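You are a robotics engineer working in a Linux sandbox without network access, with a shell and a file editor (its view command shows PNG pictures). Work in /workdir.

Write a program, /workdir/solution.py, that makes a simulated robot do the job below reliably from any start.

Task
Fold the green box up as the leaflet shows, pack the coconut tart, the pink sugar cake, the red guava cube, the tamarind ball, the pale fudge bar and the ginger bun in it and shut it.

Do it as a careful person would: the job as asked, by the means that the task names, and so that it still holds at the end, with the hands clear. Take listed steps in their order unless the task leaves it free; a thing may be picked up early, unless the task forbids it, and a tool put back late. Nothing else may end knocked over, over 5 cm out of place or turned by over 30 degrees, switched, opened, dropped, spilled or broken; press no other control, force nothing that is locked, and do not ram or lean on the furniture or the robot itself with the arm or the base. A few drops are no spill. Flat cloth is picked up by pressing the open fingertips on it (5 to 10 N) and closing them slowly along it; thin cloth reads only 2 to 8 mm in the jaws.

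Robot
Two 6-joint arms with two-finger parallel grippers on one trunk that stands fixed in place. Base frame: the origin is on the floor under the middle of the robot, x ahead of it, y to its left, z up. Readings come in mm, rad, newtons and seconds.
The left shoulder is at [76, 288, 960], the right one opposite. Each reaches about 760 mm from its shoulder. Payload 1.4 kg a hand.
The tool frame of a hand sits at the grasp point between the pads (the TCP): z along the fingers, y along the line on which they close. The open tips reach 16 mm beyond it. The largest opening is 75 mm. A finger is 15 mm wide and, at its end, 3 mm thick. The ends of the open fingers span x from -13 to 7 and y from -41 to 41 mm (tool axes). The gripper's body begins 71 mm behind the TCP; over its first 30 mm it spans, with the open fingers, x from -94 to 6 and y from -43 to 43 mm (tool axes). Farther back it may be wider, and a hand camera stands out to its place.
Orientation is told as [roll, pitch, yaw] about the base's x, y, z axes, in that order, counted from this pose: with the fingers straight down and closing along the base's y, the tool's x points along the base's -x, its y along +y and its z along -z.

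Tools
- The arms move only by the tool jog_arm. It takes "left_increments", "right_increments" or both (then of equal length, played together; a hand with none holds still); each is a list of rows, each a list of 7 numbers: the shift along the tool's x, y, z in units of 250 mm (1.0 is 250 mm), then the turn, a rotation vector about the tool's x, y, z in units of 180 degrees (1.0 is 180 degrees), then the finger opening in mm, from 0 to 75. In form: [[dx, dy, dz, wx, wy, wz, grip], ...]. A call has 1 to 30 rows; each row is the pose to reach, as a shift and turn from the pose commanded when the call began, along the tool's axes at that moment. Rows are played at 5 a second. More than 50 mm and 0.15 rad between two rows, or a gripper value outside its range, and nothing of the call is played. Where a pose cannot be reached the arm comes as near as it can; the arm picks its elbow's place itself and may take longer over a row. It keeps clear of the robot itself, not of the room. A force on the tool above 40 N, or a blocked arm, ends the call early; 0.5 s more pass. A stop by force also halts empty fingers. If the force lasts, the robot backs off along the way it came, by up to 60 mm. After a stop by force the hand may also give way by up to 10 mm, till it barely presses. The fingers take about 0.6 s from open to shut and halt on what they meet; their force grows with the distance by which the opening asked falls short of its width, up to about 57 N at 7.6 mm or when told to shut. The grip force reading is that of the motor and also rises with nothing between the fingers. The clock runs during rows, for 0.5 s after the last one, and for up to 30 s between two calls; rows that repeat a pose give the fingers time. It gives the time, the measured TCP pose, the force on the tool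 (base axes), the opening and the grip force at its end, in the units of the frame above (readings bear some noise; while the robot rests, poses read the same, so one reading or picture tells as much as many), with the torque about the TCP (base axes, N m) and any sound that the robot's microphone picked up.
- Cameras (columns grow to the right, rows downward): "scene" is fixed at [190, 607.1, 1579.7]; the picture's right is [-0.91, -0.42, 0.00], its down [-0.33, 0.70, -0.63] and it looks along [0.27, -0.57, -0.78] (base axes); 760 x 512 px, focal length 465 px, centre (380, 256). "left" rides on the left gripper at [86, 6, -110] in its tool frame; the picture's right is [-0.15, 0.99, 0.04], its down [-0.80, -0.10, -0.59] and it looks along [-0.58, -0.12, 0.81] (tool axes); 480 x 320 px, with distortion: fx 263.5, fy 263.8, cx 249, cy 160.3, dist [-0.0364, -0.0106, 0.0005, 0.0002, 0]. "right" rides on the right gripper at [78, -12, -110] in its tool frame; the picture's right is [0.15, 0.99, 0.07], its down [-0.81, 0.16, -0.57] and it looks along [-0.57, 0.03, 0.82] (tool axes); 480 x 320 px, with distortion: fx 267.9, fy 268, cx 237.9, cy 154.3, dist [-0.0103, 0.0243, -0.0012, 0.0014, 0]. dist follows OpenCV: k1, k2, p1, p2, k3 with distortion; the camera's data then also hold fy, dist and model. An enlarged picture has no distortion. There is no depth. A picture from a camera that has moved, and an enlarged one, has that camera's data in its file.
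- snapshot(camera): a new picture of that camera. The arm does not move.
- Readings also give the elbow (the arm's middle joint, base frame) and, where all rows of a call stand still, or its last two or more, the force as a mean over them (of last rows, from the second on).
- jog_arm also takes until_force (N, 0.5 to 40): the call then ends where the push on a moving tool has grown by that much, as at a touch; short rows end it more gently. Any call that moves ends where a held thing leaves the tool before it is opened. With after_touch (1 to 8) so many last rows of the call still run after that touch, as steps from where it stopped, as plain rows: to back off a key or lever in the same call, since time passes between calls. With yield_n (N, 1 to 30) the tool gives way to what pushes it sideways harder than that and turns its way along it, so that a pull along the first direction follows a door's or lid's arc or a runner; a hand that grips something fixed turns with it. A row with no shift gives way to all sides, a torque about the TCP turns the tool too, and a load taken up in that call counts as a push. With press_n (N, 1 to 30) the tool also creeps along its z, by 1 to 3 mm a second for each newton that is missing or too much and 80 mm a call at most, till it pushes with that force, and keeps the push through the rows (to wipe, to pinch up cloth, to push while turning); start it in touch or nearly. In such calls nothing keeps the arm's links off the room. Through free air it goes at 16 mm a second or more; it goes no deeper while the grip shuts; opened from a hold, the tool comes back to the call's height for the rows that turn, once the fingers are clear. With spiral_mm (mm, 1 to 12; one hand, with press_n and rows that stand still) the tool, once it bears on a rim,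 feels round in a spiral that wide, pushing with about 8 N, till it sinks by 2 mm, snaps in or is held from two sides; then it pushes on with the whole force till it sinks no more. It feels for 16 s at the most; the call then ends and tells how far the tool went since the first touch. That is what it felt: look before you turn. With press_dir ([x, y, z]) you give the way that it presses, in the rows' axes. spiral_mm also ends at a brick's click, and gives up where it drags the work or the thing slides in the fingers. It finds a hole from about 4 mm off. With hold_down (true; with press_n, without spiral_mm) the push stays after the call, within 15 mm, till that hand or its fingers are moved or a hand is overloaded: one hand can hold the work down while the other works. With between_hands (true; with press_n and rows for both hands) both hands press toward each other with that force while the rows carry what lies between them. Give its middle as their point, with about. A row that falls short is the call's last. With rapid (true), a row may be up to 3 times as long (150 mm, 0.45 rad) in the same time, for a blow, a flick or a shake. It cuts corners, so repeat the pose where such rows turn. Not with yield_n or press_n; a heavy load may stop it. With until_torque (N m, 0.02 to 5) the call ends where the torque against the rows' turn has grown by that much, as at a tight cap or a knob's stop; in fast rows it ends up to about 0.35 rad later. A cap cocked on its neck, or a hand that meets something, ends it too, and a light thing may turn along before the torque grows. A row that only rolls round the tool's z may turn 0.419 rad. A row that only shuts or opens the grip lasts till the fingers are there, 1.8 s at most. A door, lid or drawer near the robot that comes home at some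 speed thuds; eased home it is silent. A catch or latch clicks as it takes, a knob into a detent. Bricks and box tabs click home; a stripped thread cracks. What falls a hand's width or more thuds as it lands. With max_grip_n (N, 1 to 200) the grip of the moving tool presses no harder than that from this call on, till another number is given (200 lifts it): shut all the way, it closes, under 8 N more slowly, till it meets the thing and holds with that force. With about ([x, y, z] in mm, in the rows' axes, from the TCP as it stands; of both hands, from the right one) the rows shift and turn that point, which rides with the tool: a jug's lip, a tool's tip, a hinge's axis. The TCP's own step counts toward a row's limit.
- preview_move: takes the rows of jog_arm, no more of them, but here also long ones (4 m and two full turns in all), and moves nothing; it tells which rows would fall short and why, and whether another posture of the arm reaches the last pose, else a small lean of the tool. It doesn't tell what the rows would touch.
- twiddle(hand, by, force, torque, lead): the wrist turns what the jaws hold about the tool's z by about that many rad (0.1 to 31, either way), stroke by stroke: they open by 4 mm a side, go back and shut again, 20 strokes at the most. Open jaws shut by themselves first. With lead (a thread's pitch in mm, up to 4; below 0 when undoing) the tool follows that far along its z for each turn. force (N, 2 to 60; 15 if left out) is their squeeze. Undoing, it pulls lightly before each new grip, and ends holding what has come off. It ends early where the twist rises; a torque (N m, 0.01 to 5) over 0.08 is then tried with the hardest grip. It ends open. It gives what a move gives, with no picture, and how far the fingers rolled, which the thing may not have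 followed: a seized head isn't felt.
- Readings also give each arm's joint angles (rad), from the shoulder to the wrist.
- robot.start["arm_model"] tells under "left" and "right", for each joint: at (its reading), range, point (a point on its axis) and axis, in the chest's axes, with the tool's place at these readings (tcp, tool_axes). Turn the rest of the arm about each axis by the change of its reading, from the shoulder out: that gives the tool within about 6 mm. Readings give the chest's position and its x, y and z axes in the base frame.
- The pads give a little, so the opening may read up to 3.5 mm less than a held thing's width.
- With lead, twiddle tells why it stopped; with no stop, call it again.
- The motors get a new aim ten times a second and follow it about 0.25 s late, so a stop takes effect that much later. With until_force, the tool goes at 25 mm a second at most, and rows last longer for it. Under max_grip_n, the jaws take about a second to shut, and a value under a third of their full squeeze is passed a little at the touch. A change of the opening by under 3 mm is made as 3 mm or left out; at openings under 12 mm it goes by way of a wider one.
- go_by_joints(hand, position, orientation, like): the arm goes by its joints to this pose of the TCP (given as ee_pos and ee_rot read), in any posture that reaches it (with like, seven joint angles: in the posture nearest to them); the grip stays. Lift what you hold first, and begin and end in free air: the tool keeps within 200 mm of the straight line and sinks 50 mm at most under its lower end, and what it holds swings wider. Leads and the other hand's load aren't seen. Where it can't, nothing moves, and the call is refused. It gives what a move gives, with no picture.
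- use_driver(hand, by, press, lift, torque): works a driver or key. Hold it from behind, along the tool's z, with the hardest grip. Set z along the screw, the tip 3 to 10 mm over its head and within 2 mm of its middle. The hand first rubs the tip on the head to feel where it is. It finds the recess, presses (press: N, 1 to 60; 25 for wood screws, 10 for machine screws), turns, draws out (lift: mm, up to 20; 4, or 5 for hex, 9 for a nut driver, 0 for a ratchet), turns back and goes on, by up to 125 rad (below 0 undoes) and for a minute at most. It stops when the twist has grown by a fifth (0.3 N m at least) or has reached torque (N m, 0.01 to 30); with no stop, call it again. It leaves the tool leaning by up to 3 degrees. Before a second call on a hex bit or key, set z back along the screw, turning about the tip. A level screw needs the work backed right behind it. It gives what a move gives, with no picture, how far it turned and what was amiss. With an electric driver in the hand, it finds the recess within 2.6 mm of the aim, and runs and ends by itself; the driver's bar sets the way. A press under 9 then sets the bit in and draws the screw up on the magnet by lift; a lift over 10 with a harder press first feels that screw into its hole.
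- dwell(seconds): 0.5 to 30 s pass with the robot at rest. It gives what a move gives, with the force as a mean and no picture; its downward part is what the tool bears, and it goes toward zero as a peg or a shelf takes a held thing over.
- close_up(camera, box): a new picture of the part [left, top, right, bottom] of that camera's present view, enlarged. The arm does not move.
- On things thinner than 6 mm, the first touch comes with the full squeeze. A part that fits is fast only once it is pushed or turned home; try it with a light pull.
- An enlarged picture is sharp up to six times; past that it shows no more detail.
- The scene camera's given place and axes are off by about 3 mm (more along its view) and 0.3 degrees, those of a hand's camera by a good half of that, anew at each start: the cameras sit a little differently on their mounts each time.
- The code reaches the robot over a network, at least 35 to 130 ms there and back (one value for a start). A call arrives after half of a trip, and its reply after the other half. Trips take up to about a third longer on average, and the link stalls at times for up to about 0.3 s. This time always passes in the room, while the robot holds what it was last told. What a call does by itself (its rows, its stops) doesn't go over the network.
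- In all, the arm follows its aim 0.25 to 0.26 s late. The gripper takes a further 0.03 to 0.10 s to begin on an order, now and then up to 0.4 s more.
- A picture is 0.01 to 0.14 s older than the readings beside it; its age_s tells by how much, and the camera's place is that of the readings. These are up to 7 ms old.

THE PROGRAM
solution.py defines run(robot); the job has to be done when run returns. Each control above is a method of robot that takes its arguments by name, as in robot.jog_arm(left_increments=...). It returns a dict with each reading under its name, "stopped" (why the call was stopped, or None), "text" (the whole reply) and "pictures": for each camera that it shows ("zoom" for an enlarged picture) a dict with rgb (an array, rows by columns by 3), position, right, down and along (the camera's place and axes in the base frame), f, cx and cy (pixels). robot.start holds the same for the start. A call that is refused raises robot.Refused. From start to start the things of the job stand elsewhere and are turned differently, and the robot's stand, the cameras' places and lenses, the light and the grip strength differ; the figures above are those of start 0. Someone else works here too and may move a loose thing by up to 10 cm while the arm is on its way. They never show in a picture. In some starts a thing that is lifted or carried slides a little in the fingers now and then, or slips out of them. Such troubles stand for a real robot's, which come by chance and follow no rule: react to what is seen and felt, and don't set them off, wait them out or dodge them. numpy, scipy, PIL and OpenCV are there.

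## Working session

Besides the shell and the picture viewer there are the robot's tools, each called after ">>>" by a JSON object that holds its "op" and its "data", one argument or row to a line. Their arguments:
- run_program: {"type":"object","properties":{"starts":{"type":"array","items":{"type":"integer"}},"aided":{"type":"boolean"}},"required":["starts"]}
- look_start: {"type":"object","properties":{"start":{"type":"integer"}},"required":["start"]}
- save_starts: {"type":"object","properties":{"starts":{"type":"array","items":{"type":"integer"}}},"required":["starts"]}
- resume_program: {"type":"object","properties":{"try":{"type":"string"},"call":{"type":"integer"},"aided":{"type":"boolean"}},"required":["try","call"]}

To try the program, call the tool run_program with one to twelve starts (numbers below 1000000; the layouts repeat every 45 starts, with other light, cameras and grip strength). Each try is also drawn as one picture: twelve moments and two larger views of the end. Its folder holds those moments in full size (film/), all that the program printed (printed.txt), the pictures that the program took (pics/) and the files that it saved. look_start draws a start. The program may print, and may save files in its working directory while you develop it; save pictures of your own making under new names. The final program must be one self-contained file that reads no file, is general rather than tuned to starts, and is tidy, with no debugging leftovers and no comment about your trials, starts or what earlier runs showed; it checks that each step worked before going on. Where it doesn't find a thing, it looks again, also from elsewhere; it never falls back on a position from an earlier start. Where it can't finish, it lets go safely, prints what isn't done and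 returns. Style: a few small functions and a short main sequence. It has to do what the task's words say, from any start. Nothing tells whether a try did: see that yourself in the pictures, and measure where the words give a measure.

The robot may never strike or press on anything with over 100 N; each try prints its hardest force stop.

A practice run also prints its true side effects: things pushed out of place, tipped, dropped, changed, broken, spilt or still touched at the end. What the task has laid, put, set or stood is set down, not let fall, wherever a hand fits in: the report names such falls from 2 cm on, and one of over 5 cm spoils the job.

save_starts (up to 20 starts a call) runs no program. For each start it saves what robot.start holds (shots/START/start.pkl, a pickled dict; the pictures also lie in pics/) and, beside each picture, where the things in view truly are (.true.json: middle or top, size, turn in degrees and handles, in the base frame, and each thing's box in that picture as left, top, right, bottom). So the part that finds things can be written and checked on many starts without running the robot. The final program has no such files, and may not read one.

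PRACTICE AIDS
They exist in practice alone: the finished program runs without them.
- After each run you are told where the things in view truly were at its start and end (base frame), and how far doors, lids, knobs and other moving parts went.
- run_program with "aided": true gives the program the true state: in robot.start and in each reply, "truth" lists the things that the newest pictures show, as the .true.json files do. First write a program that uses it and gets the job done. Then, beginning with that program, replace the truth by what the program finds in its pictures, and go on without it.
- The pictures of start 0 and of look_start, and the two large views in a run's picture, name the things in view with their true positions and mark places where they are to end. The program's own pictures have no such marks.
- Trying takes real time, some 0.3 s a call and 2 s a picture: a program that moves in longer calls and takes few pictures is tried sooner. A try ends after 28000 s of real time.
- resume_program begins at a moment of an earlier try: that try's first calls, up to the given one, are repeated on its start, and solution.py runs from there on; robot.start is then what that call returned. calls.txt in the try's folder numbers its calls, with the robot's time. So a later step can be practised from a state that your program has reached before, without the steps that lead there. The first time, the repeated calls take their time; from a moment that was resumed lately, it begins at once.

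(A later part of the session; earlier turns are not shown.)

View /tmp/m.png

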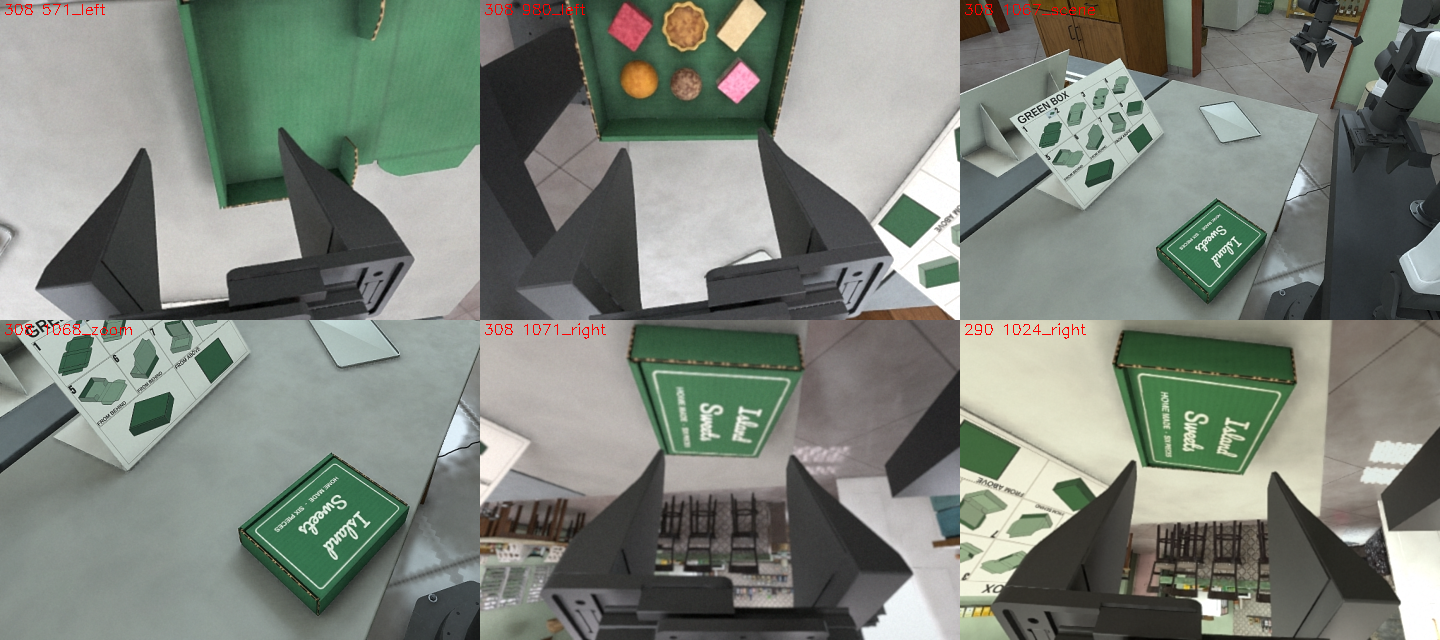

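>>> {"op": "run_program", "data": {
  "starts": [317,334,349,355]
}}

```text
start 317: the program ran to its end; ended at 2181 s after 1046 calls; force stops 2, the hardest at 40 N; side effects: none; picture: runs/181_start317/film.png
truly, at the start (base frame, mm): green box middle [454.0, 43.0, 740.0], turned 21.0 degrees; coconut tart middle [495.0, -316.0, 753.0], turned 88.0 degrees; green box inside top [453.0, 44.0, 742.0], turned 21.0 degrees; pink sugar cake middle [440.0, -214.0, 755.0], turned 171.0 degrees; red guava cube middle [369.0, -251.0, 755.0], turned -102.0 degrees; tamarind ball middle [427.0, -287.0, 757.0], turned 91.0 degrees; pale fudge bar middle [538.0, -268.0, 752.0], turned 150.0 degrees; ginger bun middle [393.0, -175.0, 755.0], turned 69.0 degrees; green box left back ear middle [298.0, 92.0, 740.0], turned to 0.0 degrees (shut 90.0, open 0.0); green box left side middle [334.0, -4.0, 740.0], turned to 0.0 degrees (shut 90.0, open 0.0); baking tray middle [446.0, -262.0, 743.0], turned -112.0 degrees; green box left lid wing middle [270.0, 190.0, 740.0], turned to 0.0 degrees (shut 90.0, open 0.0); green box left front ear middle [373.0, -102.0, 740.0], turned to 0.0 degrees (shut 90.0, open 0.0); green box back wall middle [417.0, 139.0, 740.0], turned to -0.0 degrees (shut 90.0, open 0.0); green box lid middle [381.0, 230.0, 740.0], turned to 0.0 degrees (shut 90.0, open 0.0); green box front wall middle [491.0, -53.0, 740.0], turned to -0.0 degrees (shut 90.0, open 0.0)
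truly, at the end (base frame, mm): green box middle [416.0, 199.0, 740.0], turned 69.0 degrees; coconut tart middle [421.0, 119.0, 752.0], turned 180.0 degrees; green box inside top [414.0, 200.0, 742.0], turned 69.0 degrees; pink sugar cake middle [429.0, 184.0, 754.0], turned -55.0 degrees; red guava cube middle [393.0, 253.0, 754.0], turned 32.0 degrees; tamarind ball middle [450.0, 232.0, 757.0], turned -154.0 degrees; pale fudge bar middle [380.0, 194.0, 752.0], turned -61.0 degrees; ginger bun middle [356.0, 152.0, 754.0], turned 177.0 degrees; green box right back ear middle [373.0, 304.0, 762.0], turned to 89.5 degrees (shut 90.0, open 0.0); green box back wall middle [339.0, 229.0, 762.0], turned to 88.6 degrees (shut 90.0, open 0.0); green box right lid wing middle [450.0, 296.0, 763.0], turned to 87.5 degrees (shut 90.0, open 0.0); green box right side middle [455.0, 298.0, 762.0], turned to 90.3 degrees (shut 90.0, open 0.0); green box lid middle [410.0, 201.0, 780.0], turned to 93.9 degrees (shut 90.0, open 0.0); baking tray middle [446.0, -262.0, 743.0], turned -112.0 degrees; green box left back ear middle [314.0, 151.0, 762.0], turned to 91.6 degrees (shut 90.0, open 0.0); green box wall top middle [489.0, 170.0, 784.0], turned to 79.9 degrees (shut 90.0, open 0.0)
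truly, parts that move: green box left back ear turns from 90 (shut) to 0 (open) degrees: 0 at the start, -6 to 150 on the way, 91.6 at the end; green box left side turns from 90 (shut) to 0 (open) degrees: 0 at the start, 0 to 138.4 on the way, 89.6 at the end; green box left lid wing turns from 90 (shut) to 0 (open) degrees: 0 at the start, 0 to 97.4 on the way, 87.4 at the end; green box left front ear turns from 90 (shut) to 0 (open) degrees: 0 at the start, -5.9 to 148.3 on the way, 89.5 at the end; green box back wall turns from 90 (shut) to 0 (open) degrees: -0 at the start, -0.9 to 88.7 on the way, 88.6 at the end; green box lid turns from 90 (shut) to 0 (open) degrees: 0 at the start, -0.4 to 93.9 on the way, 93.9 at the end; green box front wall turns from 90 (shut) to 0 (open) degrees: -0 at the start, -2.9 to 91.4 on the way, 89.4 at the end; green box wall top turns from 90 (shut) to 0 (open) degrees: -0 at the start, -0.1 to 98.5 on the way, 79.9 at the end
pack: stopped in row 3 (right hand): the force on the tool passed its limit at 40 N (the readings are from after the stop); the commanded pose is now the measured one
shut: the lid is not shut
shut: the lid is not shut
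The box is folded, packed and shut.

start 334: the program ran to its end; ended at 1836 s after 935 calls; force stops 2, the hardest at 42 N; side effects: none; picture: runs/181_start334/film.png
truly, at the start (base frame, mm): green box middle [465.0, 191.0, 738.0], turned 0.0 degrees; coconut tart middle [565.0, -237.0, 751.0], turned -120.0 degrees; green box inside top [465.0, 192.0, 739.0], turned 0.0 degrees; pink sugar cake middle [420.0, -243.0, 752.0], turned -23.0 degrees; red guava cube middle [477.0, -251.0, 752.0], turned -49.0 degrees; tamarind ball middle [494.0, -178.0, 755.0], turned -77.0 degrees; pale fudge bar middle [553.0, -159.0, 751.0], turned -119.0 degrees; ginger bun middle [406.0, -183.0, 751.0], turned 18.0 degrees; green box left front ear middle [337.0, 85.0, 738.0], turned to 0.0 degrees (shut 90.0, open 0.0); baking tray middle [495.0, -197.0, 740.0], turned -85.0 degrees; green box left side middle [336.0, 191.0, 738.0], turned to 0.0 degrees (shut 90.0, open 0.0); green box inner wall middle [464.0, 38.0, 738.0], turned to 0.0 degrees (shut 90.0, open 0.0); green box wall top middle [464.0, 62.0, 738.0], turned to -0.0 degrees (shut 90.0, open 0.0); green box front wall middle [464.0, 87.0, 738.0], turned to -0.0 degrees (shut 90.0, open 0.0); green box left back ear middle [337.0, 293.0, 738.0], turned to 0.0 degrees (shut 90.0, open 0.0); green box right front ear middle [592.0, 85.0, 738.0], turned to 0.0 degrees (shut 90.0, open 0.0)
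truly, at the end (base frame, mm): green box middle [412.0, 209.0, 738.0], turned 66.0 degrees; coconut tart middle [432.0, 195.0, 750.0], turned -7.0 degrees; green box inside top [411.0, 210.0, 739.0], turned 66.0 degrees; pink sugar cake middle [375.0, 217.0, 751.0], turned 124.0 degrees; red guava cube middle [449.0, 245.0, 751.0], turned 26.0 degrees; tamarind ball middle [405.0, 139.0, 754.0], turned 23.0 degrees; pale fudge bar middle [351.0, 170.0, 750.0], turned -63.0 degrees; ginger bun middle [397.0, 275.0, 750.0], turned 97.0 degrees; green box right back ear middle [374.0, 316.0, 759.0], turned to 89.5 degrees (shut 90.0, open 0.0); green box back wall middle [338.0, 243.0, 759.0], turned to 89.2 degrees (shut 90.0, open 0.0); green box right lid wing middle [451.0, 304.0, 761.0], turned to 87.5 degrees (shut 90.0, open 0.0); green box right side middle [456.0, 306.0, 759.0], turned to 90.3 degrees (shut 90.0, open 0.0); green box lid middle [407.0, 211.0, 777.0], turned to 93.4 degrees (shut 90.0, open 0.0); green box left back ear middle [308.0, 166.0, 759.0], turned to 92.4 degrees (shut 90.0, open 0.0); green box wall top middle [484.0, 177.0, 781.0], turned to 80.5 degrees (shut 90.0, open 0.0); green box lid flap middle [474.0, 181.0, 757.0], turned to 97.0 degrees (shut 90.0, open 0.0)
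truly, parts that move: green box left front ear turns from 90 (shut) to 0 (open) degrees: 0 at the start, -0.8 to 148.8 on the way, 89.5 at the end; green box left side turns from 90 (shut) to 0 (open) degrees: 0 at the start, 0 to 131.9 on the way, 89.5 at the end; green box inner wall turns from 90 (shut) to 0 (open) degrees: 0 at the start, 0 to 110.9 on the way, 98.5 at the end; green box wall top turns from 90 (shut) to 0 (open) degrees: -0 at the start, -0.1 to 98.6 on the way, 80.5 at the end; green box front wall turns from 90 (shut) to 0 (open) degrees: -0 at the start, -4.2 to 91.4 on the way, 89.4 at the end; green box left back ear turns from 90 (shut) to 0 (open) degrees: 0 at the start, -0.8 to 148.8 on the way, 92.4 at the end; green box right front ear turns from 90 (shut) to 0 (open) degrees: 0 at the start, -32.5 to 146.8 on the way, 89.6 at the end; green box left lid wing turns from 90 (shut) to 0 (open) degrees: 0 at the start, 0 to 99.3 on the way, 87.4 at the end
sides_up: the fingers missed the panel
The box is folded, packed and shut.

start 349: the program ran to its end; ended at 2075 s after 1023 calls; force stops 3, the hardest at 105 N; side effects: none; picture: runs/181_start349/film.png
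truly, at the start (base frame, mm): green box middle [422.0, 10.0, 732.0], turned -13.0 degrees; coconut tart middle [347.0, -307.0, 745.0], turned 167.0 degrees; green box inside top [423.0, 12.0, 734.0], turned -13.0 degrees; pink sugar cake middle [487.0, -345.0, 746.0], turned -165.0 degrees; red guava cube middle [432.0, -395.0, 746.0], turned 65.0 degrees; tamarind ball middle [427.0, -318.0, 749.0], turned 94.0 degrees; pale fudge bar middle [357.0, -403.0, 746.0], turned 170.0 degrees; ginger bun middle [503.0, -447.0, 746.0], turned -10.0 degrees; green box left front ear middle [274.0, -64.0, 732.0], turned to 0.0 degrees (shut 90.0, open 0.0); green box left side middle [297.0, 39.0, 732.0], turned to 0.0 degrees (shut 90.0, open 0.0); green box front wall middle [399.0, -90.0, 732.0], turned to -0.0 degrees (shut 90.0, open 0.0); green box left back ear middle [320.0, 139.0, 732.0], turned to 0.0 degrees (shut 90.0, open 0.0); green box wall top middle [394.0, -115.0, 732.0], turned to -0.0 degrees (shut 90.0, open 0.0); green box inner wall middle [388.0, -138.0, 732.0], turned to 0.0 degrees (shut 90.0, open 0.0); green box back wall middle [445.0, 111.0, 732.0], turned to -0.0 degrees (shut 90.0, open 0.0); baking tray middle [429.0, -376.0, 735.0], turned 83.0 degrees
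truly, at the end (base frame, mm): green box middle [397.0, 215.0, 732.0], turned 68.0 degrees; coconut tart middle [413.0, 214.0, 744.0], turned -73.0 degrees; green box inside top [396.0, 215.0, 734.0], turned 68.0 degrees; pink sugar cake middle [363.0, 230.0, 745.0], turned -54.0 degrees; red guava cube middle [338.0, 178.0, 746.0], turned -150.0 degrees; tamarind ball middle [384.0, 285.0, 748.0], turned -136.0 degrees; pale fudge bar middle [393.0, 151.0, 745.0], turned -66.0 degrees; ginger bun middle [436.0, 268.0, 745.0], turned 132.0 degrees; green box right back ear middle [356.0, 320.0, 754.0], turned to 90.0 degrees (shut 90.0, open 0.0); green box back wall middle [322.0, 246.0, 754.0], turned to 90.5 degrees (shut 90.0, open 0.0); green box right side middle [438.0, 313.0, 754.0], turned to 90.0 degrees (shut 90.0, open 0.0); green box lid middle [393.0, 216.0, 772.0], turned to 92.0 degrees (shut 90.0, open 0.0); baking tray middle [432.0, -375.0, 735.0], turned 86.0 degrees; green box left back ear middle [295.0, 167.0, 754.0], turned to 94.3 degrees (shut 90.0, open 0.0); green box wall top middle [470.0, 185.0, 776.0], turned to 80.2 degrees (shut 90.0, open 0.0); green box lid flap middle [461.0, 188.0, 751.0], turned to 95.5 degrees (shut 90.0, open 0.0)
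truly, parts that move: green box left front ear turns from 90 (shut) to 0 (open) degrees: 0 at the start, -3.7 to 148.9 on the way, 89.5 at the end; green box left side turns from 90 (shut) to 0 (open) degrees: 0 at the start, 0 to 137 on the way, 89.5 at the end; green box front wall turns from 90 (shut) to 0 (open) degrees: -0 at the start, -3.1 to 91.4 on the way, 89.4 at the end; green box left back ear turns from 90 (shut) to 0 (open) degrees: 0 at the start, -3.8 to 148.6 on the way, 94.3 at the end; green box wall top turns from 90 (shut) to 0 (open) degrees: -0 at the start, -0.1 to 98.6 on the way, 80.2 at the end; green box inner wall turns from 90 (shut) to 0 (open) degrees: 0 at the start, 0 to 112.8 on the way, 98.7 at the end; green box back wall turns from 90 (shut) to 0 (open) degrees: -0 at the start, -0.4 to 90.5 on the way, 90.5 at the end; green box left lid wing turns from 90 (shut) to 0 (open) degrees: 0 at the start, 0 to 96.2 on the way, 87.4 at the end
sides_up: stopped in row 12 (left hand): the force on the tool passed its limit at 105 N (the readings are from after the stop); the commanded pose is now the measured one
The box is folded, packed and shut.

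start 355: the program ran to its end; ended at 1945 s after 925 calls; force stops 0; side effects: none; picture: runs/181_start355/film.png
truly, at the start (base frame, mm): green box middle [376.0, 213.0, 748.0], turned 46.0 degrees; coconut tart middle [514.0, -97.0, 761.0], turned -86.0 degrees; green box inside top [375.0, 214.0, 750.0], turned 46.0 degrees; pink sugar cake middle [502.0, -30.0, 763.0], turned -120.0 degrees; red guava cube middle [463.0, -113.0, 764.0], turned -155.0 degrees; tamarind ball middle [419.0, -58.0, 766.0], turned -118.0 degrees; pale fudge bar middle [364.0, -127.0, 762.0], turned 41.0 degrees; ginger bun middle [361.0, -65.0, 762.0], turned 100.0 degrees; green box left side middle [287.0, 120.0, 748.0], turned to 0.0 degrees (shut 90.0, open 0.0); green box left front ear middle [363.0, 47.0, 748.0], turned to 0.0 degrees (shut 90.0, open 0.0); green box front wall middle [450.0, 141.0, 748.0], turned to -0.0 degrees (shut 90.0, open 0.0); green box left back ear middle [213.0, 191.0, 748.0], turned to 0.0 degrees (shut 90.0, open 0.0); baking tray middle [437.0, -82.0, 751.0], turned 108.0 degrees; green box wall top middle [468.0, 124.0, 748.0], turned to -0.0 degrees (shut 90.0, open 0.0); green box inner wall middle [486.0, 107.0, 748.0], turned to 0.0 degrees (shut 90.0, open 0.0); green box back wall middle [301.0, 284.0, 748.0], turned to -0.0 degrees (shut 90.0, open 0.0)
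truly, at the end (base frame, mm): green box middle [426.0, 203.0, 748.0], turned 66.0 degrees; coconut tart middle [446.0, 191.0, 760.0], turned 13.0 degrees; green box inside top [424.0, 204.0, 750.0], turned 66.0 degrees; pink sugar cake middle [421.0, 139.0, 762.0], turned -54.0 degrees; red guava cube middle [467.0, 248.0, 762.0], turned -64.0 degrees; tamarind ball middle [367.0, 162.0, 764.0], turned -34.0 degrees; pale fudge bar middle [412.0, 274.0, 761.0], turned 120.0 degrees; ginger bun middle [390.0, 219.0, 761.0], turned -173.0 degrees; green box right back ear middle [387.0, 310.0, 770.0], turned to 89.4 degrees (shut 90.0, open 0.0); green box back wall middle [350.0, 236.0, 770.0], turned to 87.2 degrees (shut 90.0, open 0.0); green box right lid wing middle [463.0, 299.0, 771.0], turned to 87.5 degrees (shut 90.0, open 0.0); green box right side middle [469.0, 300.0, 770.0], turned to 90.0 degrees (shut 90.0, open 0.0); green box lid middle [419.0, 206.0, 788.0], turned to 95.4 degrees (shut 90.0, open 0.0); green box left back ear middle [320.0, 160.0, 770.0], turned to 89.3 degrees (shut 90.0, open 0.0); green box wall top middle [497.0, 171.0, 792.0], turned to 81.0 degrees (shut 90.0, open 0.0); green box lid flap middle [486.0, 176.0, 767.0], turned to 97.5 degrees (shut 90.0, open 0.0)
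truly, parts that move: green box left side turns from 90 (shut) to 0 (open) degrees: 0 at the start, 0 to 133.6 on the way, 89.7 at the end; green box left front ear turns from 90 (shut) to 0 (open) degrees: 0 at the start, -0.8 to 149 on the way, 89.5 at the end; green box front wall turns from 90 (shut) to 0 (open) degrees: -0 at the start, -3.3 to 91 on the way, 89.4 at the end; green box left back ear turns from 90 (shut) to 0 (open) degrees: 0 at the start, -0.8 to 148.8 on the way, 89.3 at the end; green box wall top turns from 90 (shut) to 0 (open) degrees: -0 at the start, -0.1 to 98.8 on the way, 81 at the end; green box inner wall turns from 90 (shut) to 0 (open) degrees: 0 at the start, 0 to 108.4 on the way, 97.9 at the end; green box back wall turns from 90 (shut) to 0 (open) degrees: -0 at the start, -0.5 to 90.6 on the way, 87.2 at the end; green box left lid wing turns from 90 (shut) to 0 (open) degrees: 0 at the start, 0 to 97.4 on the way, 87.5 at the end
sides_up: left hand out of reach, approached as far as the arm can: row 1 (row 1: the arm can't take that pose from this posture; short by 0.0 mm and 0.07 rad)
The box is folded, packed and shut.
```

```bash
cd /workdir; cmp solution.py runs/181_start349/solution.py && echo same; cat runs/181_start349/printed.txt; grep -n -i "stop\|force" runs/181_start349/calls.txt | head -5; grep -n "open(\|truth\|imwrite" solution.py
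```

```text
same
sides_up: stopped in row 12 (left hand): the force on the tool passed its limit at 105 N (the readings are from after the stop); the commanded pose is now the measured one
The box is folded, packed and shut.
```

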